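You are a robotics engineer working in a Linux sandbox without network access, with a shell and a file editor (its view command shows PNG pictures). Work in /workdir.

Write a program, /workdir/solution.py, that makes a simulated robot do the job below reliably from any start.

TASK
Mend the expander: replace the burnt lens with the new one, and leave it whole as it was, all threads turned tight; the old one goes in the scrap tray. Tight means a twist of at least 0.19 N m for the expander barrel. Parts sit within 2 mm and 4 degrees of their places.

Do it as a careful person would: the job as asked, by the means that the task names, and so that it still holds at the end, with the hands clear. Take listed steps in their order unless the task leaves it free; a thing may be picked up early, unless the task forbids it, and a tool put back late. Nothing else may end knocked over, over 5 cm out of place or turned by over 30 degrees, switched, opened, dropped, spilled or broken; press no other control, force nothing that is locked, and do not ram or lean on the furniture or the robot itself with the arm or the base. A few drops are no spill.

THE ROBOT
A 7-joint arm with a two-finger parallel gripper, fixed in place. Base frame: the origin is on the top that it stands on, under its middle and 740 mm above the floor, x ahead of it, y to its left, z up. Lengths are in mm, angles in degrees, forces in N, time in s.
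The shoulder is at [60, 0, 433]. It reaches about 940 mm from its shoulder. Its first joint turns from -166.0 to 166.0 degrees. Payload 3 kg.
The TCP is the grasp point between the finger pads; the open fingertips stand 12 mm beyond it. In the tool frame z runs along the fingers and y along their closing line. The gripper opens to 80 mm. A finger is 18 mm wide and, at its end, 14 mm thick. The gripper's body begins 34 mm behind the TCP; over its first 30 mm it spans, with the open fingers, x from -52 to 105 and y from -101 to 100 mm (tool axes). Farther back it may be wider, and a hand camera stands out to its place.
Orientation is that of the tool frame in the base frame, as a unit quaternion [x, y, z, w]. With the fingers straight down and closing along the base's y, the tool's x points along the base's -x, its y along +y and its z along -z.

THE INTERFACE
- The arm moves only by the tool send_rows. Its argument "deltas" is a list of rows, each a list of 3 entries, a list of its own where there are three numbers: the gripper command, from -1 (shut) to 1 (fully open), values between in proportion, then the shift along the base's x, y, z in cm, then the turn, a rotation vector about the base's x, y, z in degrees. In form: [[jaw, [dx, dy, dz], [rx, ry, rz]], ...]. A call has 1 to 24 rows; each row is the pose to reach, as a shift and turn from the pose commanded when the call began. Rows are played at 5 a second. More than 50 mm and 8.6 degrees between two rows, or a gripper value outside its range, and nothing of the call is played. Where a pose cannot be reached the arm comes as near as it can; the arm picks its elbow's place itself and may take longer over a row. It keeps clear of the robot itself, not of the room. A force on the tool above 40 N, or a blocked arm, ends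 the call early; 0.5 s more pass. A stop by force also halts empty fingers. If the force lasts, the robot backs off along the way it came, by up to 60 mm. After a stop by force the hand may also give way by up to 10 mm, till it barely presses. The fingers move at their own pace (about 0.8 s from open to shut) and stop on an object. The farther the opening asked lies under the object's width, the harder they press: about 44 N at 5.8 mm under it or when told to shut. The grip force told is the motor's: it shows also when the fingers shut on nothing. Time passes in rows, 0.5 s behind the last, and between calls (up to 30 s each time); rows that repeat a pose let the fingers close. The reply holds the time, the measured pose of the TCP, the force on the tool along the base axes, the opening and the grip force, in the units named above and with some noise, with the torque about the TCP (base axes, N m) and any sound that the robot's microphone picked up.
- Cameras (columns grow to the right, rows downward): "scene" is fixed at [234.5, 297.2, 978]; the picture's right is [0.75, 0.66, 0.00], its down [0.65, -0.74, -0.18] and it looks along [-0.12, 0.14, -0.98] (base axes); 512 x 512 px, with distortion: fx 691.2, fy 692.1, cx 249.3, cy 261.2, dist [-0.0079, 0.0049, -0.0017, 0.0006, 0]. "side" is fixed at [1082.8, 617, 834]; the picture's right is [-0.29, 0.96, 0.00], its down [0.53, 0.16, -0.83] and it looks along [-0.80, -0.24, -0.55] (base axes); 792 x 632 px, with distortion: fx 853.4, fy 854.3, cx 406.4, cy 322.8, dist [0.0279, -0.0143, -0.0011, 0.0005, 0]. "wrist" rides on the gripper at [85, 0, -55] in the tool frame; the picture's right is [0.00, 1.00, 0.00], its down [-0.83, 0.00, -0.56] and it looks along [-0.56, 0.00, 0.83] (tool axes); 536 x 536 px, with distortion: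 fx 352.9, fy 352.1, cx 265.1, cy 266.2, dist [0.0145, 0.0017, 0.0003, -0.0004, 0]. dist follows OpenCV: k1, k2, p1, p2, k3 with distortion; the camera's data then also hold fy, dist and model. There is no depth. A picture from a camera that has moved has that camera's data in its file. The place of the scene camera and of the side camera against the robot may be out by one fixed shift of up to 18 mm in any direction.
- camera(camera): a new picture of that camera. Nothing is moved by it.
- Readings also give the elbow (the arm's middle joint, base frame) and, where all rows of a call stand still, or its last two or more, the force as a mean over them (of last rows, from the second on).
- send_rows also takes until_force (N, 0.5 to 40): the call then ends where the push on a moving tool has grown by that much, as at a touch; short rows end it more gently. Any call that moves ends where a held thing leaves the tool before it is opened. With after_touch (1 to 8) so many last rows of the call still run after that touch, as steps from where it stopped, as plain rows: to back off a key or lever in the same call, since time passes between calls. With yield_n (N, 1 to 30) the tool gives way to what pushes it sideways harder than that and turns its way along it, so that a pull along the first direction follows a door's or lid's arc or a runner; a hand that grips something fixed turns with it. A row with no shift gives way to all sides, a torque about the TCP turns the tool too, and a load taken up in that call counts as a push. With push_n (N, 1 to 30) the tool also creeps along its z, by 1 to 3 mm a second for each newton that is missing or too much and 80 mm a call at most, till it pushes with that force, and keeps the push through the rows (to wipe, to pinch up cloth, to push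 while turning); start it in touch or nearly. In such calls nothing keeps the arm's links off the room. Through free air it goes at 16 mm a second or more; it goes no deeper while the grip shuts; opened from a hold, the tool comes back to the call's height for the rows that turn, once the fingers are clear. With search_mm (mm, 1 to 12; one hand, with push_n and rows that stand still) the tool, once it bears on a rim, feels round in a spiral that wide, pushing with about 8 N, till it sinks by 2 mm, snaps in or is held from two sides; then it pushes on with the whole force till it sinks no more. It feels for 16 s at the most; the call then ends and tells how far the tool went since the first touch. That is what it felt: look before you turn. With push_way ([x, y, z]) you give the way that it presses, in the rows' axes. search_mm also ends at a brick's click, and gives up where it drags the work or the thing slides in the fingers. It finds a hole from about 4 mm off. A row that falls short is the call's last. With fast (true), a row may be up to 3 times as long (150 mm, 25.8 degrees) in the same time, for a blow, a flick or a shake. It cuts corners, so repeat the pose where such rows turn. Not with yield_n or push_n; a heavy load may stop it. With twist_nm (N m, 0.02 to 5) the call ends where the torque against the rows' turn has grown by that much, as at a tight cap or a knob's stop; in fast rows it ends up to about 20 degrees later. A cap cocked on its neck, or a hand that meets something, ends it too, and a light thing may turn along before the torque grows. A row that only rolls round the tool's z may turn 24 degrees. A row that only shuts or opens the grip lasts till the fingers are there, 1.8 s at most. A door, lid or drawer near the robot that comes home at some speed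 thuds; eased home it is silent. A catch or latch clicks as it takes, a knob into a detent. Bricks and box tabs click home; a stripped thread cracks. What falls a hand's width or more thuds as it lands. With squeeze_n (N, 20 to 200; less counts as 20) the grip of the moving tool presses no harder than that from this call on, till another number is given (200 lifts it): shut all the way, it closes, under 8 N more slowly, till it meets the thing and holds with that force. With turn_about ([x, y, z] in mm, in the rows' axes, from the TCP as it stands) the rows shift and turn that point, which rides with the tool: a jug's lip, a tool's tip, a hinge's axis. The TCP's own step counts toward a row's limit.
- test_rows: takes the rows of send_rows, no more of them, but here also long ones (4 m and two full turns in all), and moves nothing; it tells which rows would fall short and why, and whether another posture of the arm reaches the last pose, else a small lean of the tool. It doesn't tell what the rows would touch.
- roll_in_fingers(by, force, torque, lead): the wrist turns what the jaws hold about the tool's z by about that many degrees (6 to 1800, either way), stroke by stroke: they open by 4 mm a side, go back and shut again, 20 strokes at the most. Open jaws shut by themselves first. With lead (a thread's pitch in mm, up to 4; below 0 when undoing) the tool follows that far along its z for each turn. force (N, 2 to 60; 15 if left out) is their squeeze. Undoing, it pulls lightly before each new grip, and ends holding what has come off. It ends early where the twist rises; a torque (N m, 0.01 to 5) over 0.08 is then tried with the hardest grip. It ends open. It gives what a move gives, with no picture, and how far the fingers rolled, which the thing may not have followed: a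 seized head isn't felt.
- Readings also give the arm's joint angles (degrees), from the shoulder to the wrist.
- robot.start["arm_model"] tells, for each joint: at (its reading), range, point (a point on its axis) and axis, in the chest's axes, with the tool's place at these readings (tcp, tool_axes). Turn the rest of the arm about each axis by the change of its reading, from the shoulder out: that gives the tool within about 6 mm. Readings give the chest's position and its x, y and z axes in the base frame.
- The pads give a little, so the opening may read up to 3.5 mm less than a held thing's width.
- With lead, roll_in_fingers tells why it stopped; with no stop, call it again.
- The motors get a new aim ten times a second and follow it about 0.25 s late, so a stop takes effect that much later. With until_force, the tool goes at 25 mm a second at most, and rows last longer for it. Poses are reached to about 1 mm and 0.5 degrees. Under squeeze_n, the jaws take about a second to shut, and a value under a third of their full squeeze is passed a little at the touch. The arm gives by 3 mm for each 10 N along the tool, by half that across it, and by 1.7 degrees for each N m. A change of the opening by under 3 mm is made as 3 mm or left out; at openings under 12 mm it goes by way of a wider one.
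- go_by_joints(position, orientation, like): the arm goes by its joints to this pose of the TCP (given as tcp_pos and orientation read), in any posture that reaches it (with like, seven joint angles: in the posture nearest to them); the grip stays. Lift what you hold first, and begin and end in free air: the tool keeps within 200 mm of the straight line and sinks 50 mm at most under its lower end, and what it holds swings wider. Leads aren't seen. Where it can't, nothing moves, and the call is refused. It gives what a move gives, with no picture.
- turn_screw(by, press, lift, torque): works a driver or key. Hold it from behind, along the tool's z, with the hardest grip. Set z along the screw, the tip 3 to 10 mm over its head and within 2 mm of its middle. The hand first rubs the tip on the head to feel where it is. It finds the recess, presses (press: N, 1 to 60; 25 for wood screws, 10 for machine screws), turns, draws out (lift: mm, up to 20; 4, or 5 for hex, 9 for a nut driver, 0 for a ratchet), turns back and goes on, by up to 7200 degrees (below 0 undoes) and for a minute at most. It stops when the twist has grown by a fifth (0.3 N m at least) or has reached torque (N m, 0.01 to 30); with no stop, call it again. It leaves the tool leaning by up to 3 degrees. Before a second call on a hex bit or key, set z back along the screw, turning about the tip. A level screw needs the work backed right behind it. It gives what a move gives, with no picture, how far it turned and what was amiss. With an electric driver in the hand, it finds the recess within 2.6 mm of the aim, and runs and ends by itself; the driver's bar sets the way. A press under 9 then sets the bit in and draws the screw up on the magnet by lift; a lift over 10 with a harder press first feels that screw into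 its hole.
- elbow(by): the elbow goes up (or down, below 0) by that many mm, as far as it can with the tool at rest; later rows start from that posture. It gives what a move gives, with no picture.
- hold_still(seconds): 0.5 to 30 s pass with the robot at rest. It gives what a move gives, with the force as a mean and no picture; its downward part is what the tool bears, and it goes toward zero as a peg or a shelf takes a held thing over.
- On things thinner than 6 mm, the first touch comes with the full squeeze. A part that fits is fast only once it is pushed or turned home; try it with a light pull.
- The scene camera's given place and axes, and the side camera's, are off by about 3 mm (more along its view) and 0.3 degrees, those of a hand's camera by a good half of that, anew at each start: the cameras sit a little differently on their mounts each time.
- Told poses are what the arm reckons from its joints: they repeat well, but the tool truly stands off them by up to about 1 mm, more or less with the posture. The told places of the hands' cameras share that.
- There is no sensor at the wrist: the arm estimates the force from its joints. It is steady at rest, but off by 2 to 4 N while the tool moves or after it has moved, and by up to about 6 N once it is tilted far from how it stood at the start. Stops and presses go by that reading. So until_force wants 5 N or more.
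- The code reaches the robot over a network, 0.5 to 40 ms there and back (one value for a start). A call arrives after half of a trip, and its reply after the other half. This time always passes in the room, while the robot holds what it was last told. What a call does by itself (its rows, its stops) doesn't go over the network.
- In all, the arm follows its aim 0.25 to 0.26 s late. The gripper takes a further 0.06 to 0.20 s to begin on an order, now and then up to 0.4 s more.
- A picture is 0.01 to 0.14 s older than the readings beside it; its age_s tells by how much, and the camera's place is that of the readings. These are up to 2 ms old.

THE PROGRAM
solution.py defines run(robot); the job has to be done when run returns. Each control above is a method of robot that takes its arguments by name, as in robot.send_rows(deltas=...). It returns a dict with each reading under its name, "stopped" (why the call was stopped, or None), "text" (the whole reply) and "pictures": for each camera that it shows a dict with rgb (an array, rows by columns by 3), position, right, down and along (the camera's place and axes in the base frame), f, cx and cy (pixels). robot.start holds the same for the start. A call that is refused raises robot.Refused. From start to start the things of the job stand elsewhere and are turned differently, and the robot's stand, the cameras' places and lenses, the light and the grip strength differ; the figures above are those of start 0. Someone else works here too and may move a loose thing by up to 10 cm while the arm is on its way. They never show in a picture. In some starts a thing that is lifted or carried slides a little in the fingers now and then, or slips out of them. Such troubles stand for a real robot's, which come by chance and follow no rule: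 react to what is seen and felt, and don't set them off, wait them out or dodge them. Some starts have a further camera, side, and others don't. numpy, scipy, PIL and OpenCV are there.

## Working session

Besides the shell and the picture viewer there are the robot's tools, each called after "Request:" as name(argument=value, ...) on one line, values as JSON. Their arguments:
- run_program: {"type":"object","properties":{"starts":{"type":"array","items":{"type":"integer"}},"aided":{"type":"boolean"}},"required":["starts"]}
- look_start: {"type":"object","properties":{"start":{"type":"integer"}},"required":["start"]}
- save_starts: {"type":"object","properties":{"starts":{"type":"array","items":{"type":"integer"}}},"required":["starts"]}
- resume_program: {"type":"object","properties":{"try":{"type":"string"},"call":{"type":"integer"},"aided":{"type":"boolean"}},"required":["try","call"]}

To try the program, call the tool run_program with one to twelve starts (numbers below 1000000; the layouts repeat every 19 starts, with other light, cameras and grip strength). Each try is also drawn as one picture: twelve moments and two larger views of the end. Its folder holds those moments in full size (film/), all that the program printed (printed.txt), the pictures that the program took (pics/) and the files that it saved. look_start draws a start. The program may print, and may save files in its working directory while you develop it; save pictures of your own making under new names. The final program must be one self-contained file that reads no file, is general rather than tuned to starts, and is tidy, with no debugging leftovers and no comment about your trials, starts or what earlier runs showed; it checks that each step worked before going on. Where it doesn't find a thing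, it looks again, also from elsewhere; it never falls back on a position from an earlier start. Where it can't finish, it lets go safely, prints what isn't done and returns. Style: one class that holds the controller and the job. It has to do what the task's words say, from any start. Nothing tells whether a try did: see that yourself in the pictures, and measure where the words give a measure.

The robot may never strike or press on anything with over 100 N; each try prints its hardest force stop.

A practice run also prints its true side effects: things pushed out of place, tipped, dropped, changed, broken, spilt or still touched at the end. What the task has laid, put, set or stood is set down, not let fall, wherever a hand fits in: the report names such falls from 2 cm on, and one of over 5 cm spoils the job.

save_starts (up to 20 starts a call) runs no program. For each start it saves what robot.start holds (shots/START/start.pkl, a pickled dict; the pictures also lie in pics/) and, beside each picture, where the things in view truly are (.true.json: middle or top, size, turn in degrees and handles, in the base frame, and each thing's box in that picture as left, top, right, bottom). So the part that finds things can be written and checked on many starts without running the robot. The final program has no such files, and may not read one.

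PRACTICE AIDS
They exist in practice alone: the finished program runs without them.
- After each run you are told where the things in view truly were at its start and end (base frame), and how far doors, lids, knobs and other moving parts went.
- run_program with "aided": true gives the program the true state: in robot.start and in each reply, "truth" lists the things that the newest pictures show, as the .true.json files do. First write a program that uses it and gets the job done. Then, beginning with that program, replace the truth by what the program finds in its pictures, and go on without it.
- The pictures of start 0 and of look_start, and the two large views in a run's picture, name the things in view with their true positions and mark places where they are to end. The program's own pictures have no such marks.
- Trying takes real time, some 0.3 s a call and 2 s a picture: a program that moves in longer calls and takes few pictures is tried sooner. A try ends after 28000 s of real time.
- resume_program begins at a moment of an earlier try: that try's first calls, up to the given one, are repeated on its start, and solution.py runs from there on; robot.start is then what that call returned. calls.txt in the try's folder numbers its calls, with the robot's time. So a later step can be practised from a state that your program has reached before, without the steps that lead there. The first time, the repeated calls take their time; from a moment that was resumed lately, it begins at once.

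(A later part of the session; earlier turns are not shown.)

View /workdir/w/a.png

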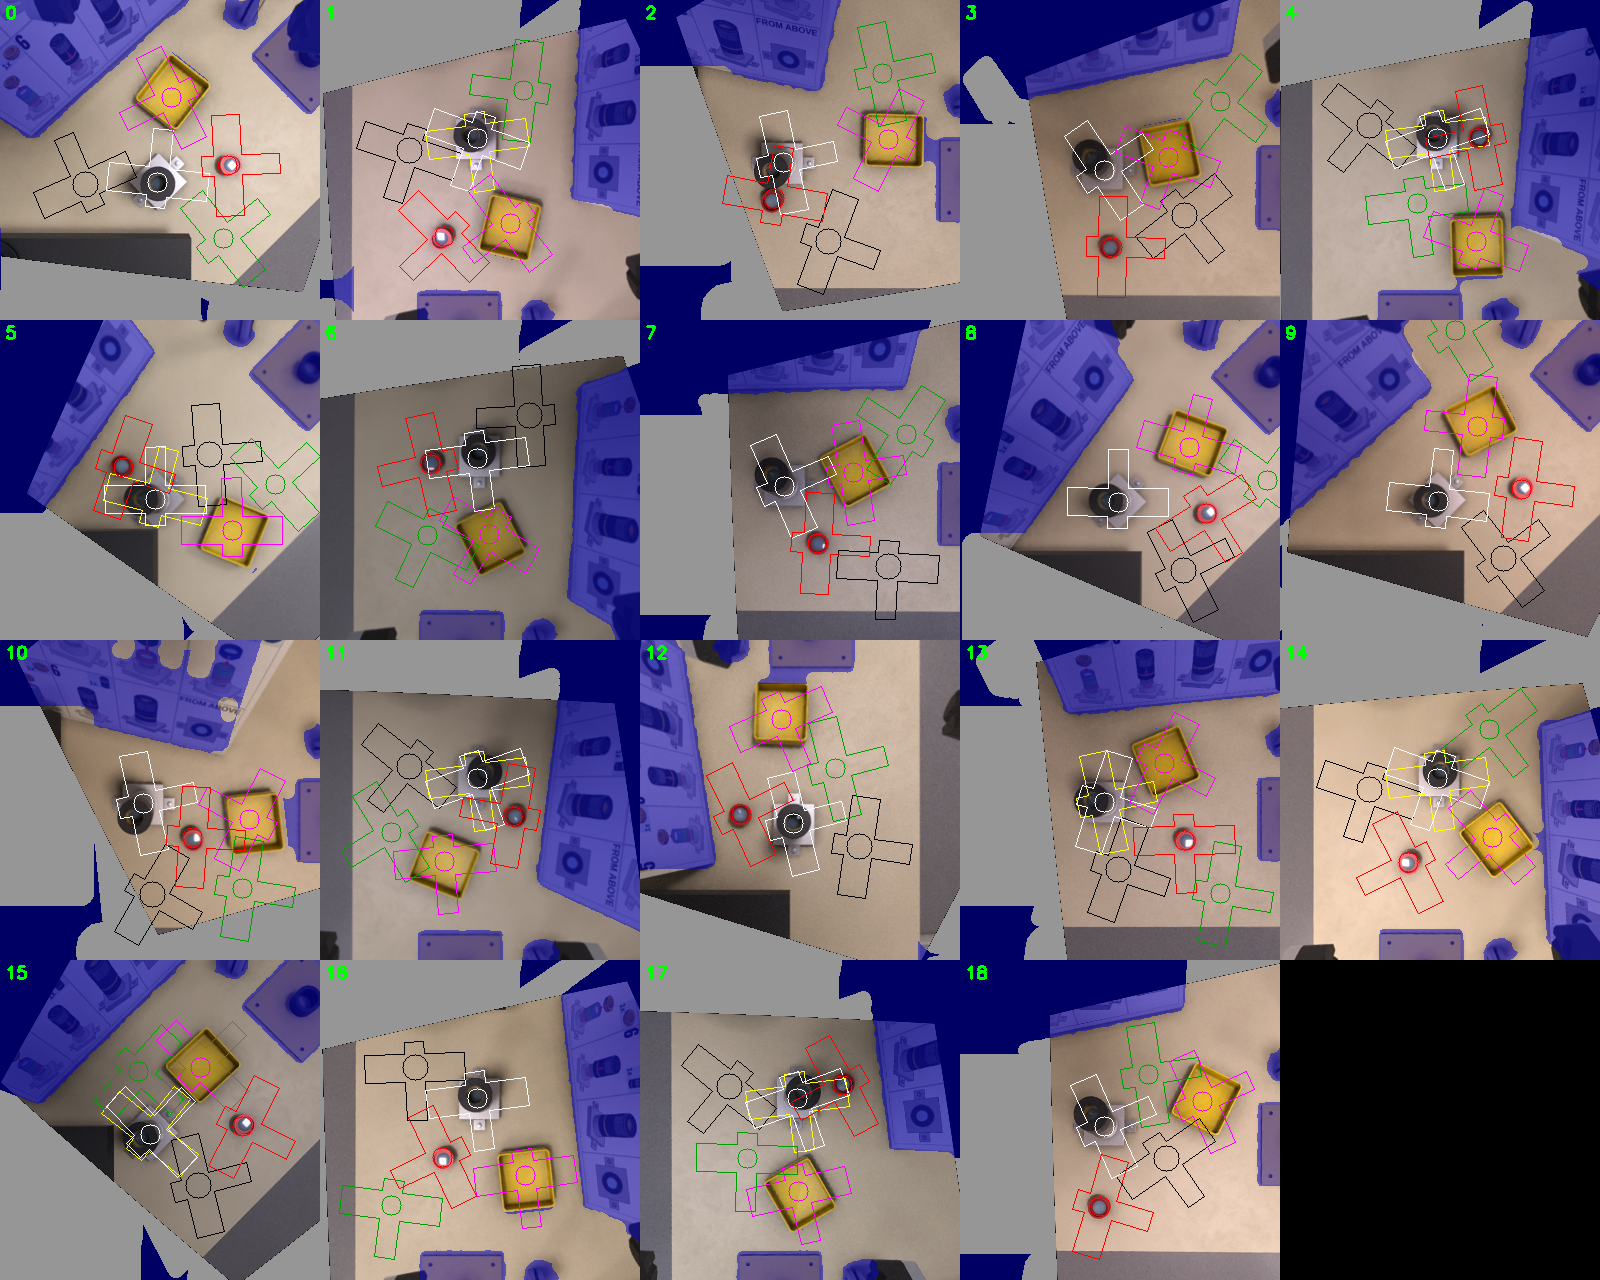

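```bash
cd /workdir; ls; ls w; cat w/p/0head.py w/p/1geo.py w/p/2see.py w/p/3arm.py w/p/4room.py
```

```text
__pycache__
pics
runs
shots
solution.py
start0
w
a.png
aim.py
b.png
base.py
build.sh
c1.py
dev.py
e.py
ed.py
exp.sh
k2.py
k3.py
kin.py
kin0.py
lib.py
m2.py
m_scene.png
m_side.png
m_wrist.png
main.py
mont.py
p
plate.py
s1.py
sheet.py
t1.py
t2.py
t3.py
t4.py
tr.py
"""Replace the burnt lens of the beam expander and screw its barrel tight again.

Lengths are in mm and angles in degrees. A load is a tuple of parts that stand on one another,
lowest first; its place is the middle of its foot. The hand's yaw is the heading of its camera side.
"""
import cv2
import numpy as np
from scipy.spatial.transform import Rotation

# seat: height of the foot in the expander; grip: height of the TCP over the foot
PARTS = {
    "burnt lens": dict(colour="red", radius=21, height=18, seat=37, grip=18.7),
    "new lens": dict(colour="red", radius=21, height=18, seat=37, grip=18.7),
    "spacer": dict(colour="green", radius=21, height=29, seat=50, grip=26),
    "output lens": dict(colour="blue", radius=21, height=18, seat=74, grip=18.7),
    "pressure ring": dict(colour="gold", radius=21, height=15, seat=87, grip=18.7),
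    "barrel": dict(colour="black", radius=27, height=77.5, seat=30, grip=57.5),
}
BURNT, NEW, BARREL = ("burnt lens",), ("new lens",), ("barrel",)
PILE = ("spacer", "output lens", "pressure ring")
SPIGOT, THREAD = 5, 4
TRAY_SIDES, TRAY_RIM, TRAY_FLOOR = (100, 110), 25, 4
# hue, and the saturations at which the likeness begins and is full, with the table as white
COLOURS = {"red": (-10, 0.1, 0.5), "green": (148, 0.1, 0.35), "blue": (-130, 0.4, 0.75),
           "gold": (41, 0.15, 0.5), "yellow": (52, 0.15, 0.4)}
# blocks (x, y, turn, half length, half width, rounding, top): the robot's mounting plate and its column
ROBOT_BLOCKS = [(-20, 40, 0, 170, 170, 0, 100), (60, 0, 0, 0, 0, 95, 500)]
# rough joint angles for a hand straight ahead with yaw 0, within CLOSE_REACH of the shoulder and beyond
CLOSE_POSTURE, FAR_POSTURE = (10, 25, -20, 155, -148, 0, -40), (0, 10, 0, 150, 0, 20, -180)
CLOSE_REACH = 330
TRAVEL_HEIGHT, LOOK_HEIGHT, SURVEY_HEIGHT = 135, 30, 400
CELL, MAP_REACH = 2.0, 700
UP = np.array([0.0, 0.0, 1.0])


class ExpanderRepair:
    def __init__(self, robot):
        self.robot, self.now = robot, robot.start
        self.jaw = robot.start["width"] / 40 - 1
        model, chest = robot.start["arm_model"], np.array(robot.start["chest axes"], float)
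        self.zero, self.limits = np.array(model["at"]), np.array(model["range"])
        self.pivots = model["point"] @ chest + robot.start["chest position"]
        self.axes = model["axis"] @ chest
        self.axes /= np.linalg.norm(self.axes, axis=1, keepdims=True)
        self.tcp_zero, self.tool_zero = model["tcp"] @ chest + robot.start["chest position"], self.tool
        self.shoulder = self.pivots[0, :2]
        self.cells = self.shoulder + np.dstack(np.meshgrid(*[np.arange(-MAP_REACH, MAP_REACH, CELL)] * 2))
        self.table_colour = None
        self.mount = np.zeros(3)    # how far the wrist camera sits off its told place
        self.table_map = None       # for each cell, how far it lies inside the bare table
        self.air_map = None         # and how far it lies from the things that are not tracked
        self.axis = None            # the expander's
        self.tray = None            # x, y, turn
        self.places = {}            # of the loads that stand about loose
        self.stacked = []           # the loads in the expander, lowest first
        self.held = None
        self.hang = np.zeros(3)     # the held load's foot from the TCP: along the yaw, to its left, up
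        self.yaws = {}              # the yaw at which each load was last taken or put

    # ---- geometry ----

    @staticmethod
    def heading(angle):
        angle = np.radians(angle)
        return np.stack([np.cos(angle), np.sin(angle)], -1)

    @staticmethod
    def upright(yaw, lean=0.0):
        return Rotation.from_euler("ZXY", [yaw, 180, lean], degrees=True).as_matrix()

    @staticmethod
    def wrap(angle):
        return (angle + 180) % 360 - 180

    @staticmethod
    def apart(place, other):
        return np.linalg.norm(np.asarray(place)[..., :2] - np.asarray(other)[..., :2], axis=-1)

    @staticmethod
    def turned(points, angle):
        """Points turned about the vertical."""
        return points @ Rotation.from_euler("z", angle, degrees=True).as_matrix().T

    @staticmethod
    def depth(region):
        """For each cell of the map, how far it lies inside the region; below 0 outside."""
        inside, outside = (cv2.distanceTransform(part.astype(np.uint8), cv2.DIST_L2, 5) for part in (region, ~region))
        return np.clip(inside - outside, -MAP_REACH, MAP_REACH) * CELL

    @staticmethod
    def sections(load):
        """Colour, radius, lower and upper height of each part's body over the load's foot."""
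        foot = PARTS[load[0]]["seat"]
        return [(part["colour"], part["radius"], part["seat"] - foot + SPIGOT * (part["colour"] != "black"),
                 part["seat"] - foot + part["height"]) for part in map(PARTS.get, load)]

    def height(self, load):
        return self.sections(load)[-1][3]

    def polar(self, place):
        x, y = np.moveaxis(np.asarray(place)[..., :2] - self.shoulder, -1, 0)
        return np.hypot(x, y), np.degrees(np.arctan2(y, x))

    # ---- seeing ----

    def tinted(self, picture):
        """The picture with its brightness and colours reckoned against the table's."""
        colour = cv2.GaussianBlur(picture["rgb"].astype(np.float32), (0, 0), 0.8) / self.table_colour
        colour /= np.percentile(colour.mean(2), 70)
        light = colour.mean(2)
        chroma = colour @ np.exp(2j * np.pi * np.arange(3) / 3) / (light + 0.08)
        maps = {"black": np.log(0.85 / (light + 0.02)) / 1.2}
        for name, (hue, low, full) in COLOURS.items():
            turned = chroma * np.exp(-1j * np.radians(hue))
            maps[name] = (turned.real - abs(turned.imag) - low) / (full - low)
        maps = {name: np.clip(value, 0, 1).astype(np.float32) for name, value in maps.items()}
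        return dict(picture, light=light, chroma=chroma, **maps)

    def project(self, view, points, mount=0.0):
        """Pixels of points; mount is a further shift of the camera along its own axes."""
        axes = np.array([view["right"], view["down"], view["along"]])
        x, y, z = np.moveaxis((points - view["position"]) @ axes.T - self.mount - mount, -1, 0)
        z = np.maximum(z, 1)
        x, y = np.clip(x / z, -2, 2), np.clip(y / z, -2, 2)
        k1, k2, p1, p2, k3 = view.get("dist", [0] * 5)
        r2 = x * x + y * y
        gain = 1 + r2 * (k1 + r2 * (k2 + r2 * k3))
        return np.stack([
            view["cx"] + view["f"] * (x * gain + 2 * p1 * x * y + p2 * (r2 + 2 * x * x)),
            view["cy"] + view.get("fy", view["f"]) * (y * gain + 2 * p2 * x * y + p1 * (r2 + 2 * y * y))], -1)

    @staticmethod
    def sample(image, pixels, outside=0.0):
        return cv2.remap(image.astype(np.float32), pixels.astype(np.float32), None, cv2.INTER_LINEAR,
                         borderValue=outside)

    def plan(self, view, image, z):
        """The image as it falls on the level z, in the cells of the map."""
        return self.sample(image, self.project(view, np.dstack([self.cells, np.full(self.cells.shape[:2], z)])))

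    def fit(self, views, load, place, freedom):
        """Fit the load's outline to its colour edges.

        The unknowns are its place (3), its tilt (2) and the camera's mount (3); freedom tells how
        far each may stray. Returns them, and for each part the share of its outline that was seen.
        """
        ways, rim = self.heading(np.arange(0, 360, 5)), np.c_[self.heading(np.arange(0, 360, 3)), np.zeros(120)]
        sections, first = self.sections(load), np.r_[place, np.zeros(8 - len(place))]

        def outline(guess):
            tilt = Rotation.from_rotvec([*guess[3:5], 0], degrees=True).as_matrix()
            return np.array([[self.project(
                view, guess[:3] + np.vstack([radius * rim + [0, 0, low], radius * rim + [0, 0, high]]) @ tilt.T,
                guess[5:]) for _, radius, low, high in sections] for view in views])

        def extents(guess):
            return (outline(guess) @ ways.T).max(2).ravel()

        guess, free = first.copy(), np.flatnonzero(freedom)
        stiffness = np.diag(1.0 / np.square(freedom)[free])
        for reach in (10, 6, 3, 3):
            points = outline(guess)
            outermost = (points @ ways.T).argmax(2)
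            shown = outermost < len(rim)
            shown[:, -1] = True
            steps = np.arange(-reach - 1.5, reach + 1.6, 0.5)
            lines = np.take_along_axis(points, outermost[..., None], 2)[..., None, :] + ways[:, None] * steps[:, None]
            profiles = np.array([[self.sample(view[section[0]], line, np.nan)
                                  for section, line in zip(sections, across)] for view, across in zip(views, lines)])
            falls = np.nan_to_num(profiles[..., :-6] - profiles[..., 6:]).reshape(-1, len(steps) - 6)
            peak = np.maximum(falls - 0.7 * falls.max(1, keepdims=True), 0)
            peak *= abs(steps[3:-3] - steps[3:-3][falls.argmax(1), None]) < 2.5
            edges = extents(guess) + peak @ steps[3:-3] / (peak.sum(1) + 1e-9)
            sharp = np.clip(falls.max(1) / 0.1 - 1, 0, 1) * shown.ravel()
            for _ in range(3):
                misses = edges - extents(guess)
                slopes = np.array([(extents(guess + 0.1 * np.eye(8)[k]) - edges + misses) / 0.1 for k in free])
                weighted = slopes * sharp / (1 + (3 * misses / reach) ** 2)
                guess[free] += np.linalg.solve(weighted @ slopes.T + stiffness,
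                                               weighted @ misses - stiffness @ (guess - first)[free])
        hits = (sharp * (abs(edges - extents(guess)) < 1.5)).reshape(shown.shape)
        return guess, hits.sum((0, 2)) / shown.sum((0, 2))

    def spot(self, views, load, foot):
        """Places where the views show the load upright on the level foot, the surest first."""
        colour, radius, _, top = self.sections(load)[-1]
        out = np.hypot(*np.mgrid[-20:21, -20:21]) * CELL
        face, around = abs(out - radius + 4) < 3, abs(out - radius - 6) < 3
        places, shares = [], []
        for view in views:
            scores = cv2.filter2D(self.plan(view, view[colour], foot + top), -1,
                                  face / face.sum() - around / around.sum())
            peaks = (scores > 0.2) & (scores == cv2.dilate(scores, np.ones((15, 15), np.uint8)))
            for cell in self.cells[peaks][np.argsort(-scores[peaks])[:6]]:
                guess, seen = self.fit([view], load, [*cell, foot], [20, 20, 0, 0, 0, 0, 0, 0])
                if seen[-1] > 0.5 and seen.min() > 0.3:
                    places.append(guess[:3])
                    shares.append(seen[-1])
        votes = np.array([sum(share for other, share in zip(places, shares) if self.apart(place, other) < 12)
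                          for place in places])
        return [places[k] for k in np.argsort(-votes) if len(views) == 1 or votes[k] > 1]

    def spot_tray(self, view):
        """The tray's middle and the heading of its sides, if the view shows it whole."""
        yellow = (self.plan(view, view["yellow"], TRAY_RIM) > 0.5).astype(np.uint8)
        yellow = cv2.morphologyEx(yellow, cv2.MORPH_OPEN, np.ones((3, 3), np.uint8))
        for contour in cv2.findContours(yellow, cv2.RETR_EXTERNAL, cv2.CHAIN_APPROX_SIMPLE)[0]:
            middle, sides, turn = cv2.minAreaRect(self.cells[contour[:, 0, 1], contour[:, 0, 0]].astype(np.float32))
            filled = cv2.contourArea(contour) * CELL ** 2 > 0.7 * np.prod(sides)
            if filled and np.all(abs(np.sort(sides) - TRAY_SIDES - 4) < 14):
                return np.r_[middle, turn]
        return None

    def plain_ground(self, view):
        """The cells where the view shows bare table, and those where it shows the floor beyond its edge."""
        chroma = cv2.GaussianBlur(np.dstack([view["chroma"].real, view["chroma"].imag]), (0, 0), 2)
        light = cv2.GaussianBlur(np.log(view["light"] + 0.05), (0, 0), 1)
        plain = cv2.morphologyEx(light, cv2.MORPH_GRADIENT, np.ones((3, 3), np.uint8)) < 0.07
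        beige = (np.linalg.norm(chroma, axis=2) < 0.09) & (view["light"] > 0.4)
        table, floor, rest = (self.plan(view, mask, 0) for mask in (plain & beige, plain & ~beige, ~plain | beige))
        table = self.depth(self.depth(table > 0.9) > 15) > -15
        floor = (floor > 0.9) & (self.depth(rest < 0.1) > 45)
        return table, self.depth(floor) > -60

    # ---- the arm's postures ----

    def forward(self, angles):
        """TCP, tool axes, and a point on each joint's axis and its direction, for rows of joint angles."""
        turn, shift = np.tile(np.eye(3), (len(angles), 1, 1)), np.zeros((len(angles), 3))
        pivots, axes = [], []
        for pivot, axis, change in zip(self.pivots, self.axes, (angles - self.zero).T):
            pivots.append(turn @ pivot + shift)
            axes.append(turn @ axis)
            turn = turn @ Rotation.from_rotvec(np.outer(change, axis), degrees=True).as_matrix()
            shift = pivots[-1] - turn @ pivot
        return turn @ self.tcp_zero + shift, turn @ self.tool_zero, np.stack(pivots, 1), np.stack(axes, 1)

    def posture(self, place, yaw, lean=0.0):
        """Joint angles for a pose. Close to the robot the wrist has to stand beyond the hand."""
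        reach, bearing = self.polar(place)
        angles = np.array(CLOSE_POSTURE if reach < CLOSE_REACH and not lean else FAR_POSTURE, float)
        angles[[0, 6]] += bearing, bearing - yaw
        for _ in range(40):
            tcp, tool, pivots, axes = (value[0] for value in self.forward(angles[None]))
            miss = np.r_[place - tcp, 200 * Rotation.from_matrix(self.upright(yaw, lean) @ tool.T).as_rotvec()]
            slopes = np.hstack([np.cross(axes, tcp - pivots), 200 * axes])
            slopes[4] = 0
            step = np.degrees(slopes @ np.linalg.solve(slopes.T @ slopes + 25 * np.eye(6), miss))
            angles += step / max(1, abs(step).max() / 15)
            if abs(step).max() < 0.02:
                break
        middle = self.limits[6].mean()
        angles[6] = middle + self.wrap(angles[6] - middle)
        return angles

    # ---- room for the hand ----

    def blocks(self, load, place):
        """What may be in the way when the hand has the load at that place."""
        blocks = ROBOT_BLOCKS + [(*stand[:2], 0, 0, 0, PARTS[other[0]]["radius"], stand[2] + self.height(other))
                                 for other, stand in self.places.items() if other != load]
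        if self.apart(place, self.axis) > 20:
            top = max([42] + [self.seat(other)[2] + self.height(other) for other in self.stacked])
            blocks += [(*self.axis, 0, 0, 0, 62, 14), (*self.axis, 0, 0, 0, 27, top)]
        if self.apart(place, self.tray) > 45:
            blocks.append((*self.tray, 54, 54, 0, TRAY_RIM))
        return blocks

    @staticmethod
    def clearance(points, blocks):
        """How far each point is beside or above the nearest block."""
        least = np.full(points.shape[:-1], np.inf)
        for x, y, turn, length, width, rounding, top in blocks:
            local = (points[..., 0] - x + 1j * (points[..., 1] - y)) * np.exp(-1j * np.radians(turn))
            out = np.array([abs(local.real) - length, abs(local.imag) - width])
            beside = np.hypot(*np.maximum(out, 0)) + np.minimum(out.max(0), 0) - rounding
            least = np.minimum(least, np.maximum(beside, points[..., 2] - top))
        return least

    def read(self, chart, points):
        """What a map holds under these points."""
        cells = np.clip((points[..., :2] - self.cells[0, 0]) / CELL, 0, len(self.cells) - 1).astype(int)
        return chart[cells[..., 1], cells[..., 0]]

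    def opening(self, load):
        return 2 * PARTS[load[0]]["radius"] + (12 if load == BARREL else 16)

    def room(self, load, place, yaws, aside=0.0):
        """For each yaw, the hand's clearance from the known things and from the table's unknown ones.

        aside moves the TCP off the load's axis towards the camera. A yaw that joint 7 lacks has no room.
        """
        half = self.opening(load) / 2
        fingers = [(x, side * (half + out), up) for x in (-9, 9) for side in (-1, 1)
                   for out, up in ((0, -12), (16, -12), (28, 9))]
        body = [(x, y, 34) for x in (-28, 0, 28) for y in np.linspace(-101, 101, 17)]
        fittings = [(x, y, 34) for x in (-52, 60, 82, 105) for y in (-20, 0, 20)]
        tcp = place + UP * PARTS[load[0]]["grip"]
        points = np.array([tcp + self.turned(np.array(fingers + body + fittings) + [aside, 0, 0], yaw) for yaw in yaws])
        known = self.clearance(points, self.blocks(load, place)).min(1)
        roll = self.posture(tcp, 0)[6] - yaws - self.limits[6].mean()
        known[abs(self.wrap(roll)) > np.ptp(self.limits[6]) / 2 - 20] = -100
        return known, self.read(self.air_map, points).min(1)

    def stance(self, load, place, aside=0.0):
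        """The best yaw for the hand with the load at that place, and its two clearances there."""
        usual = self.polar(place)[1] - (0 if self.polar(place)[0] < CLOSE_REACH else 60)
        turns = np.arange(-180, 180, 3.0)
        yaws = self.yaws.get(load, usual) + turns
        known, unknown = self.room(load, place, yaws, aside)
        scores = np.minimum(known, 15) - 30 * (known < 2) + 0.3 * np.clip(unknown, -40, 15) - 0.02 * abs(turns)
        best = scores.argmax()
        return yaws[best], known[best], unknown[best]

    def stroke(self):
        """The widest span of yaws, up to half a turn, through which the hand can turn the barrel."""
        tcp = self.seat(BARREL) + UP * PARTS["barrel"]["grip"]
        yaws = self.posture(tcp, 0)[6] - self.limits[6].mean() + np.arange(-180, 180, 3.0)
        known, unknown = self.room(BARREL, self.seat(BARREL), yaws)
        span = max(np.split(yaws, np.flatnonzero((known < 4) | (unknown < -20))), key=len)[1:]
        if len(span) < 10:
            raise RuntimeError("the hand has no room to turn the barrel")
        half = min(np.ptp(span) / 2, 90)
        return span.mean() - half, span.mean() + half

    def parking(self, load):
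        """A bare spot near the expander that leaves the hand room there and at everything else."""
        spots = self.cells[::6, ::6].reshape(-1, 2)
        spots = np.c_[spots, np.zeros(len(spots))]
        spots = spots[(self.read(self.table_map, spots) > 45)
                      & (self.clearance(spots, self.blocks(load, self.shoulder)) > 40)]
        reach = self.polar(spots)[0]
        shortfalls = [140 - self.apart(spots, self.axis), 125 - self.apart(spots, self.tray), 235 - reach,
                      75 - self.read(self.table_map, spots), 110 - self.read(self.air_map, spots),
                      *[145 - self.apart(spots, stand) for stand in self.places.values()]]
        costs = np.square(np.maximum(shortfalls, 0)).sum(0) + 2 * self.apart(spots, self.axis)
        costs += 200 * ((reach < CLOSE_REACH) != (self.polar(self.axis)[0] < CLOSE_REACH))
        for spot in spots[np.argsort(costs)[:300]]:
            if min(self.stance(load, spot)[1:]) > 10:
                return spot
        raise RuntimeError("there is no free spot on the table")
```

```bash
cd /workdir; cat w/p/5move.py w/p/6find.py w/p/7job.py; cat w/dev.py w/build.sh w/ed.py w/exp.sh
```

```text
    # ---- moving ----

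    @property
    def tcp(self):
        return np.array(self.now["tcp_pos"], float)

    @property
    def tool(self):
        return Rotation.from_quat(self.now["orientation"]).as_matrix()

    @property
    def yaw(self):
        return np.degrees(np.arctan2(self.tool[0, 1], -self.tool[1, 1]))

    def send(self, shift=(0, 0, 0), turn=(0, 0, 0), count=1, **options):
        """Shift and turn the hand in so many even rows. Returns why it was stopped, if it was."""
        count = int(np.clip(np.ceil(count), 1, 24))
        rows = [[self.jaw, (np.multiply(shift, share) / 10).tolist(), np.multiply(turn, share).tolist()]
                for share in np.arange(1, count + 1) / count]
        self.now = self.robot.send_rows(deltas=rows, **options)
        return self.now["stopped"]

    def move(self, place, yaw, step=25.0, **options):
        """Go straight to a near pose with the fingers down."""
        shift = place - self.tcp
        turn = Rotation.from_matrix(self.upright(yaw) @ self.tool.T).as_rotvec(degrees=True)
        return self.send(shift, turn, max(np.linalg.norm(shift) / step, np.linalg.norm(turn) / 8), **options)

    def roll(self, angle, step=20.0, **options):
        return self.send(turn=-angle * self.tool[:, 2], count=abs(angle) / step, **options)

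    def set_jaws(self, width, **options):
        self.jaw = width / 40 - 1
        self.send(count=2, **options)

    def rise(self, height):
        if self.tcp[2] < height - 2:
            self.send(UP * (height - self.tcp[2]), count=(height - self.tcp[2]) / 20)

    def swing(self, goal, splits=3):
        """Go by the joints to these angles; a way that is refused is tried again in halves."""
        tcp, tool, _, _ = self.forward(goal[None])
        try:
            self.now = self.robot.go_by_joints(position=tcp[0].tolist(), like=goal.tolist(),
                                               orientation=Rotation.from_matrix(tool[0]).as_quat().tolist())
        except self.robot.Refused:
            if not splits:
                raise
            self.swing((goal + self.now["joint angles"]) / 2, splits - 1)
            self.swing(goal, splits - 1)

    def travel(self, place, yaw, lean=0.0):
        """Go through free air. Where the wrist changes sides, a waypoint keeps the hand on its way."""
        goal = self.posture(place, yaw, lean)
        if abs(goal[4] - self.now["joint angles"][4]) > 80:
            halfway = (goal + self.now["joint angles"]) / 2
            halfway[0] += self.polar((place + self.tcp) / 2)[1] - self.polar(self.forward(halfway[None])[0][0])[1]
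            self.swing(halfway)
        self.swing(goal)

    def hover(self, load, place, yaw):
        """Lift the hand over everything on the table and take it above the place."""
        height = max(TRAVEL_HEIGHT, place[2] + self.height(load) + LOOK_HEIGHT)
        if self.held:
            height = max(TRAVEL_HEIGHT, 112 - self.hang[2])
        self.rise(height)
        if self.tcp[2] > 2 * TRAVEL_HEIGHT:
            self.overlook(self.polar(place)[1])
        self.travel(np.r_[place[:2], height], yaw)

    def overlook(self, bearing):
        """Take the hand high up, with its camera looking down on the table at that bearing."""
        self.travel(np.r_[self.shoulder + 380 * self.heading(bearing), SURVEY_HEIGHT], bearing + 180, lean=20)

    def touch(self, place, yaw):
        """Come down gently to a little under the place. Returns how far above it the hand was stopped."""
        if self.tcp[2] < place[2] + 9 or not self.move(place + 8 * UP, yaw, step=5, until_force=8):
            self.move(place - 3 * UP, yaw, step=1.2, until_force=6)
        return self.tcp[2] - place[2]

    # ---- finding things ----

    def look(self):
        """Take a picture from the wrist and note where it shows the loose things now."""
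        view = self.tinted(self.robot.camera(camera="wrist")["pictures"]["wrist"])
        tray = self.spot_tray(view)
        if tray is not None:
            self.tray = tray
        self.seen = set()
        for load, known in self.places.items():
            if load != self.held:
                found = [place for place in self.spot([view], load, known[2])
                         if self.apart(place, known) < 125 and self.unclaimed(load, place)]
                if found:
                    self.places[load] = min(found, key=lambda place: self.apart(place, known))
                    self.seen.add(load)
        return view

    def unclaimed(self, load, place):
        """Whether something seen at that place can be the load rather than another known thing."""
        others = [self.axis, self.tcp] if self.held else [self.axis]
        others += [stand for other, stand in self.places.items() if other != load]
        return all(self.apart(place, other) > 35 for other in others) and self.apart(place, self.tray) > 50

    def survey(self):
        """Find the expander, the new lens, the tray and the bare table from high up."""
        scene = self.robot.start["pictures"]["scene"]
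        aim = np.array(scene["position"]) - np.array(scene["along"]) * scene["position"][2] / scene["along"][2]
        middle, pictures = self.polar(aim)[1], []
        self.rise(SURVEY_HEIGHT)
        for turns in ((-22, 0, 22), (45, -45), (-70, 70), (11, -11)):
            for turn in turns:
                self.overlook(np.clip(middle + turn, -150, 150))
                pictures.append(self.robot.camera(camera="wrist")["pictures"]["wrist"])
            self.table_colour = np.median([picture["rgb"][40:330, 140:400] for picture in pictures[:3]],
                                          (0, 1, 2)).astype(np.float32)
            views = [self.tinted(picture) for picture in pictures]
            barrels, lenses = self.spot(views, BARREL, PARTS["barrel"]["seat"]), self.spot(views, NEW, 0)
            trays = [tray for tray in map(self.spot_tray, views) if tray is not None]
            if barrels and lenses and trays:
                break
        else:
            raise RuntimeError("the expander, the new lens and the tray were not all found")
        self.axis, self.places[NEW], self.tray = barrels[0][:2], lenses[0], trays[-1]
        self.stacked = [BURNT, PILE, BARREL]
        self.map_table(views)

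    def map_table(self, views):
        """Chart the table; the things that are tracked by name count as bare table."""
        bare, floor = np.any([self.plain_ground(view) for view in views], 0)
        ground = np.dstack([self.cells, np.zeros(bare.shape)])
        tracked = [(*self.axis, 0, 0, 0, 95, 100), (*self.places[NEW][:2], 0, 0, 0, 45, 100),
                   (*self.tray, 55, 55, 15, 100)]
        bare |= self.clearance(ground, tracked) < 0
        labels = cv2.connectedComponents(bare.astype(np.uint8))[1]
        bare = labels == labels.flat[self.apart(self.cells, self.axis).argmin()]
        self.table_map = self.depth(bare)
        self.air_map = self.depth(bare | floor | (self.clearance(ground, ROBOT_BLOCKS) < 30))

    def seat(self, load):
        return np.r_[self.axis, PARTS[load[0]]["seat"]]

    def inspect(self, load, place, yaw):
        """Look at the load from just above it. Returns where it stands, if it is there."""
        self.move(place + UP * (self.height(load) + LOOK_HEIGHT), yaw, until_force=10)
        found = [other for other in self.spot([self.look()], load, place[2]) if self.apart(other, place) < 15]
        return found[0] if found else None

    def calibrate(self):
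        """Find the camera's mount from views all round the bare stack."""
        (low, high), seat = self.stroke(), self.seat(PILE)
        middle, views = (low + high) / 2, []
        self.hover(PILE, seat, middle)
        for yaw, height in ((middle, 75), (low, LOOK_HEIGHT), (high, LOOK_HEIGHT), (middle, LOOK_HEIGHT)):
            self.move(seat + UP * (self.height(PILE) + height), yaw)
            views.append(self.look())
        guess, seen = self.fit(views, PILE, seat, [10, 10, 0, 0, 0, 3, 3, 3])
        self.log("calibrated", guess, seen, "was", self.axis)
        if seen.min() < 0.5:
            raise RuntimeError("the stack in the expander is not as it should be")
        self.mount = self.mount + guess[5:]

    # ---- handling ----

    def gripping(self, load):
        return -4 < self.now["width"] - 2 * PARTS[load[0]]["radius"] < 1.5

    def let_go(self, load):
        self.set_jaws(self.opening(load))
        self.held = None

    def aside(self, load):
        """How far off its axis a load must be gripped for the hand to have room at the expander."""
        return next((aside for aside in (0, 2, 4) if self.stance(load, self.seat(load), aside)[1] > 3), 5)

    def measure_hold(self, load):
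        """Where the camera shows the held load's foot from the TCP, and its tilt."""
        guess, seen = self.fit([self.look()], load, self.tcp + self.turned(self.hang, self.yaw),
                               [3, 3, 5, 3, 3, 0, 0, 0])
        hang, tilt = self.turned(np.array([guess[:3] - self.tcp, [*guess[3:5], 0]]), -self.yaw)
        self.log("hold", load[0], hang, tilt[:2], seen, "reckoned", self.hang)
        return hang

    def approach(self, load):
        """Bring the open hand just above the load. Returns the load's place and the hand's yaw."""
        aside = self.aside(load)
        for _ in range(6):
            place = self.seat(load) if load in self.stacked else self.places[load]
            yaw = self.stance(load, place, aside)[0]
            self.hover(load, place, yaw)
            if load not in self.stacked:
                self.look()
                if load not in self.seen:
                    raise RuntimeError("lost " + load[0])
                if self.apart(self.places[load], place) > 10:
                    continue
                place = self.places[load]
            found = self.inspect(load, place, yaw)
            self.log("inspect", load[0], place, found)
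            if found is not None:
                return (place if load in self.stacked else found), yaw
        raise RuntimeError(f"the {load[0]} was not found")

    def pick(self, load):
        """Take hold of a load where it stands."""
        for _ in range(4):
            self.set_jaws(self.opening(load))
            place, yaw = self.approach(load)
            grip = place + UP * PARTS[load[0]]["grip"] + self.turned(np.array([self.aside(load), 0, 0]), yaw)
            if self.move(grip + 5 * UP, yaw, step=5, until_force=8) or self.move(grip, yaw, step=2, until_force=8):
                continue
            self.set_jaws(0, squeeze_n=35)
            if self.gripping(load):
                self.held, self.yaws[load] = load, yaw
                self.hang = self.turned(place - self.tcp, -yaw) * [1, 0, 1]
                self.places.pop(load, None)
                self.stacked = [other for other in self.stacked if other != load]
                self.measure_hold(load)
                return
        raise RuntimeError(f"the {load[0]} could not be gripped")

    def carry(self, place):
        """Take the held load above a place. Returns the TCP's place and the yaw for putting it there."""
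        load = self.held
        yaw = self.stance(load, place, -self.hang[0])[0]
        self.hover(load, place - self.turned(self.hang, yaw), yaw)
        if not self.gripping(load):
            self.look()
            raise RuntimeError("dropped")
        self.measure_hold(load)
        self.yaws[load] = yaw
        return place - self.turned(self.hang, yaw), yaw

    def park(self):
        """Set the held load down on the table."""
        load = self.held
        place = self.parking(load)
        gap = self.touch(*self.carry(place))
        self.log("parked", load[0], place, gap)
        self.let_go(load)
        self.places[load] = place

    def scrap(self):
        """Set the held lens down in the tray."""
        load = self.held
        for _ in range(4):
            tray = self.tray
            goal, yaw = self.carry(np.r_[tray[:2], TRAY_FLOOR])
            if self.apart(tray, self.tray) < 6:
                break
        gap = self.touch(goal, yaw)
        self.log("scrapped", self.tray, gap)
        self.let_go(load)

    def insert(self):
        """Set the held load into the expander."""
        load = self.held
        goal, yaw = self.carry(self.seat(load))
        if load == BARREL:
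            gap = self.touch(goal + UP * 70, yaw)
            self.log("barrel on ring", gap)
            goal = goal + UP * THREAD
        gap = self.touch(goal, yaw)
        self.log("inserted", load[0], gap, self.tcp - goal)
        if gap > 1.5:
            self.send(count=4, push_n=10, **({"search_mm": 3} if gap > 4.3 else {}))
            self.log("pressed", self.tcp - goal)
        self.measure_hold(load)
        self.let_go(load)
        self.stacked.append(load)
        if load != BARREL:
            self.log("check", self.inspect(load, self.seat(load), yaw), self.axis)

    def unscrew(self):
        """Undo the barrel stroke by stroke till it follows a light pull."""
        low, high = self.stroke()
        self.set_jaws(80)
        self.hover(BARREL, self.seat(BARREL), (low + high) / 2)
        guess, seen = self.fit([self.look()], BARREL, self.seat(BARREL), [5, 5, 0, 0, 0, 0, 0, 0])
        self.log("barrel", guess[:3], seen, self.axis, low, high)
        self.axis = guess[:2]
        grip = self.seat(BARREL) + UP * PARTS["barrel"]["grip"]
        self.set_jaws(self.opening(BARREL))
        if self.move(grip, (low + high) / 2, step=5, until_force=8):
            raise RuntimeError("the hand met something over the barrel")
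        self.roll((low - high) / 2)
        turned, centres = 0, []
        while turned < 360 * (THREAD + 3):
            self.move(np.r_[self.axis, grip[2] + min(turned / 360, THREAD)], low)
            self.set_jaws(0, squeeze_n=40)
            if not self.gripping(BARREL):
                raise RuntimeError("the barrel could not be gripped")
            start = self.tcp
            self.roll(high - low)
            turned += high - low
            if turned < 360 * (THREAD - 1):
                # the hand, shut on the barrel, has gone round the expander's true axis
                spin = np.exp(1j * np.radians(high - low))
                centres.append((complex(*self.tcp[:2]) - spin * complex(*start[:2])) / (1 - spin))
                centre = np.mean(centres[len(centres) // 2:])
                self.axis = np.array([centre.real, centre.imag])
                self.log("centre", centres[-1], self.axis)
            else:
                start = self.tcp
                stopped = self.send(7 * UP, count=5, until_force=9)
                self.log("pull", turned, self.tcp[2] - start[2], stopped)
                if not stopped and self.tcp[2] - start[2] > 4:
                    self.held, self.hang = BARREL, UP * (PARTS["barrel"]["seat"] + THREAD - start[2])
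                    self.stacked.remove(BARREL)
                    self.measure_hold(BARREL)
                    return
            self.set_jaws(self.opening(BARREL))
            self.roll(low - high)
        raise RuntimeError("the barrel did not come off")

    def tighten(self):
        low, high = self.stroke()
        grip = self.seat(BARREL) + UP * PARTS["barrel"]["grip"]
        turned = 0
        while turned < 360 * (THREAD + 3):
            self.roll(high - low - self.wrap(self.yaw - (low + high) / 2) - (high - low) / 2)
            self.move(grip + UP * max(THREAD - turned / 360, 0), high)
            self.set_jaws(0, squeeze_n=40)
            self.send(-1.5 * UP)
            stopped = self.roll(low - high, step=15, twist_nm=0.5)
            turned += high - low - (self.wrap(self.yaw - (low + high) / 2) + (high - low) / 2)
            self.log("stroke", turned, self.now["wrist_torque"], stopped)
            if stopped:
                start = self.yaw
                stopped = self.roll(-20, step=1.5, twist_nm=0.5)
                self.log("final", self.wrap(self.yaw - start), self.now["wrist_torque"], stopped)
            self.let_go(BARREL)
            if stopped:
                return
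        raise RuntimeError("the barrel did not get tight")

    def mend(self):
        self.survey()
        self.unscrew()
        self.park()
        self.calibrate()
        for load, put in ((PILE, self.park), (BURNT, self.scrap), (NEW, self.insert), (PILE, self.insert),
                          (BARREL, self.insert)):
            self.pick(load)
            put()
        self.tighten()
        self.rise(TRAVEL_HEIGHT + 30)


def run(robot):
    ExpanderRepair(robot).mend()


# ---- dev ----
import pickle, time, traceback
np.set_printoptions(precision=2, suppress=True, linewidth=220)
class Proxy:
    def __init__(s, robot):
        s.r = robot; s.start = robot.start; s.Refused = robot.Refused; s.n = 0; s.pics = []; s.f = open('trace.txt', 'w'); s.truth = {}; s.path = []; s.last = robot.start
        for t in robot.start.get('truth', []) or []: s.truth[t['name']] = t
    def __getattr__(s, name):
        def call(**kw):
            s.n += 1
            try: rep = getattr(s.r, name)(**kw)
            except s.Refused as e:
                print(s.n, name, 'REFUSED', e, file=s.f); print(s.n, name, 'REFUSED', e); raise
            opt = {k: v for k, v in kw.items() if k not in ('deltas', 'position', 'orientation', 'like')}
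            if 'deltas' in kw: opt['rows'] = (len(kw['deltas']), round(kw['deltas'][-1][0], 2), np.round(np.array(kw['deltas'][-1][1]) * 10, 1).tolist(), np.round(kw['deltas'][-1][2], 1).tolist())
            if name == 'camera':
                s.pics.append((s.n, rep, s.last))
                ch = []
                for t in rep.get('truth', []) or []:
                    o = s.truth.get(t['name']); s.truth[t['name']] = t
                    if 'centre' in t and (o is None or o['centre'] != t['centre'] or o['tilt'] != t['tilt']): ch.append((t['name'], t['centre'], t['tilt']))
                print(s.n, 'camera', ch, file=s.f)
            elif 'tcp_pos' in rep:
                m = Rotation.from_quat(rep['orientation']).as_matrix()
                extra = [l for l in rep['text'].split('\n') if not l.startswith('stop') and l.split(':')[0] not in ('mean force', 'time_s', 'tcp_pos', 'orientation', 'contact_force', 'wrist_torque', 'width', 'finger_force', 'joint angles', 'elbow', "joints allow a turn about the tool's z of", 'taken', 'chest position', 'chest axes')]
                line = f"{s.n} {name[:4]} {opt} t{rep['time_s']} p{rep['tcp_pos']} yaw {np.degrees(np.arctan2(m[0,1],-m[1,1])):.1f} tilt {np.degrees(np.arccos(min(1,-m[2,2]))):.1f} F{rep['contact_force']} T{rep['wrist_torque']} w{rep['width']} {rep['finger_force']} q{[int(v) for v in rep['joint angles']]} {rep['stopped'] or ''} {extra or ''}"
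                print(line, file=s.f)
                if any('first touch' not in l for l in extra) or (rep['stopped'] and 'as was asked' not in rep['stopped']): print('  !', s.n, name, rep['tcp_pos'], rep['stopped'], extra)
                s.path.append((s.n, name, s.last['joint angles'], rep['joint angles'], rep['width'])); s.last = rep
            else: print(s.n, name, opt, rep['text'], file=s.f)
            s.f.flush()
            return rep
        return call
_run = run
def _log(self, *a):
    a = [round(float(v), 2) if isinstance(v, (float, np.floating)) else v for v in a]
    print('  #', *a, file=self.robot.f)
ExpanderRepair.log = _log
def run(robot):
    p = Proxy(robot)
    try: _run(p)
    except Exception: print(traceback.format_exc()[-600:]); print(traceback.format_exc(), file=p.f)
    finally:
        p.f.close(); pickle.dump(dict(pics=[(n, {k: v for k, v in r.items() if k != 'pictures'}, {c: {k: v for k, v in q.items() if k != 'rgb'} for c, q in r['pictures'].items()}, l) for n, r, l in p.pics], path=p.path, truth=p.truth), open('log.pkl', 'wb'))
cd /workdir; cat w/p/*.py > w/main.py; cat w/main.py w/dev.py > solution.py; python3 -m py_compile solution.py
def rep(f,a,b):
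    p=f'/workdir/w/p/{f}.py'; s=open(p).read()
    assert s.count(a)==1,(f,s.count(a),a[:60]); open(p,'w').write(s.replace(a,b))
def fn(f,name,new):
    """replace a method"""
    import re
    p=f'/workdir/w/p/{f}.py'; s=open(p).read()
    m=re.search(r'(    @\w+\n)?    def '+name+r'\(.*?\n\n(?=    def |    @|    # ----|\ndef |\Z)',s,re.S); assert m,name
    open(p,'w').write(s[:m.start()]+new+s[m.end():])
# usage: sh w/exp.sh START < tail
cd /workdir; cat w/p/*.py > w/main.py; cat w/main.py w/dev.py - > solution.py
python3 - $1 <<'E'
import sys
s=open('/workdir/solution.py').read()
s=s.replace('robot.start["arm_model"]','MODEL').replace("class ExpanderRepair:","import pickle\nS0=pickle.load(open('/workdir/shots/%s/start.pkl','rb')); MODEL=S0['arm_model']\nclass ExpanderRepair:"%sys.argv[1]).replace('+ robot.start["chest position"], self.tool\n','+ robot.start["chest position"], Rotation.from_quat(S0["orientation"]).as_matrix()\n')
open('/workdir/solution.py','w').write(s)
E
```

```bash
cd /workdir; sh w/build.sh
```

```text
(no output)
```

Request:
run_program(starts=[2], aided=true)

```text
start 2: the program ran to its end; ended at 401 s after 236 calls; force stops 0; side effects: none; picture: runs/020_start2/film.png
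truly, at the start (base frame, mm): new lens middle [262.0, -25.0, 9.0], turned 94.0 degrees; output lens middle [280.0, 47.0, 83.0], turned 0.0 degrees; pressure ring middle [280.0, 47.0, 95.0], turned 0.0 degrees; expander barrel middle [280.0, 47.0, 69.0], turned 0.0 degrees; exp scrap top [495.0, 92.0, 4.0], turned -2.0 degrees; scrap tray middle [495.0, 92.0, 13.0], turned -2.0 degrees; slotted post middle [635.0, 157.0, 55.0], turned -2.0 degrees; guard roof middle [670.0, 12.0, 16.0], turned 0.0 degrees; beam dump middle [725.0, 157.0, 18.0], turned 0.0 degrees
truly, at the end (base frame, mm): new lens middle [280.0, 47.0, 46.0], turned 94.0 degrees; output lens middle [280.0, 48.0, 83.0], turned 0.0 degrees; pressure ring middle [280.0, 48.0, 95.0], turned 0.0 degrees; expander barrel middle [280.0, 47.0, 69.0], turned -122.0 degrees; burnt lens middle [490.0, 92.0, 13.0], turned 142.0 degrees; exp scrap top [495.0, 92.0, 4.0], turned -2.0 degrees; scrap tray middle [495.0, 92.0, 13.0], turned -2.0 degrees; expander leaflet middle [165.0, 327.0, 133.0], turned -12.0 degrees; slotted post middle [635.0, 157.0, 55.0], turned -2.0 degrees; guard roof middle [670.0, 12.0, 16.0], turned 0.0 degrees
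  ! 70 send_rows [280.2, 46.7, 131.8] None ["out of reach, approached as far as the arm can: row 18 (row 18: the arm would meet the robot's body; short by 0.0 mm and 5.0 degrees)"]
  ! 72 send_rows [280.2, 46.7, 131.7] None ["out of reach, approached as far as the arm can: row 1 (row 1: the arm would meet the robot's body; short by 0.0 mm and 8.0 degrees)"]
84 go_by_joints REFUSED it found no way there; nothing moved
107 go_by_joints REFUSED it found no way there; nothing moved
  ! 120 send_rows [261.6, -26.8, 90.2] None ["out of reach, approached as far as the arm can: row 3 (row 3: the arm would meet the robot's body; short by 20.0 mm and 0.0 degrees)"]
  ! 122 send_rows [261.6, -26.7, 89.2] None ["out of reach, approached as far as the arm can: row 1 (row 1: the arm would meet the robot's body; short by 4.0 mm and 0.0 degrees)"]
  ! 123 send_rows [261.6, -26.7, 89.3] None ["out of reach, approached as far as the arm can: row 2 (row 2: the arm would meet the robot's body; short by 6.0 mm and 0.0 degrees)"]
157 go_by_joints REFUSED it found no way there; nothing moved
  ! 184 send_rows [281.1, 46.1, 91.7] stopped in row 4: it sank and bears again, or is held from two sides; the commanded pose is now the measured one ['the tool went since the first touch: [0.0, -0.1, -0.8]']
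  ! 233 send_rows [279.8, 47.0, 88.1] stopped in row 12: the torque grew by the amount asked; the commanded pose is now the measured one []
  ! 234 send_rows [279.8, 47.0, 88.1] stopped in row 3: the torque grew by the amount asked; the commanded pose is now the measured one []
```

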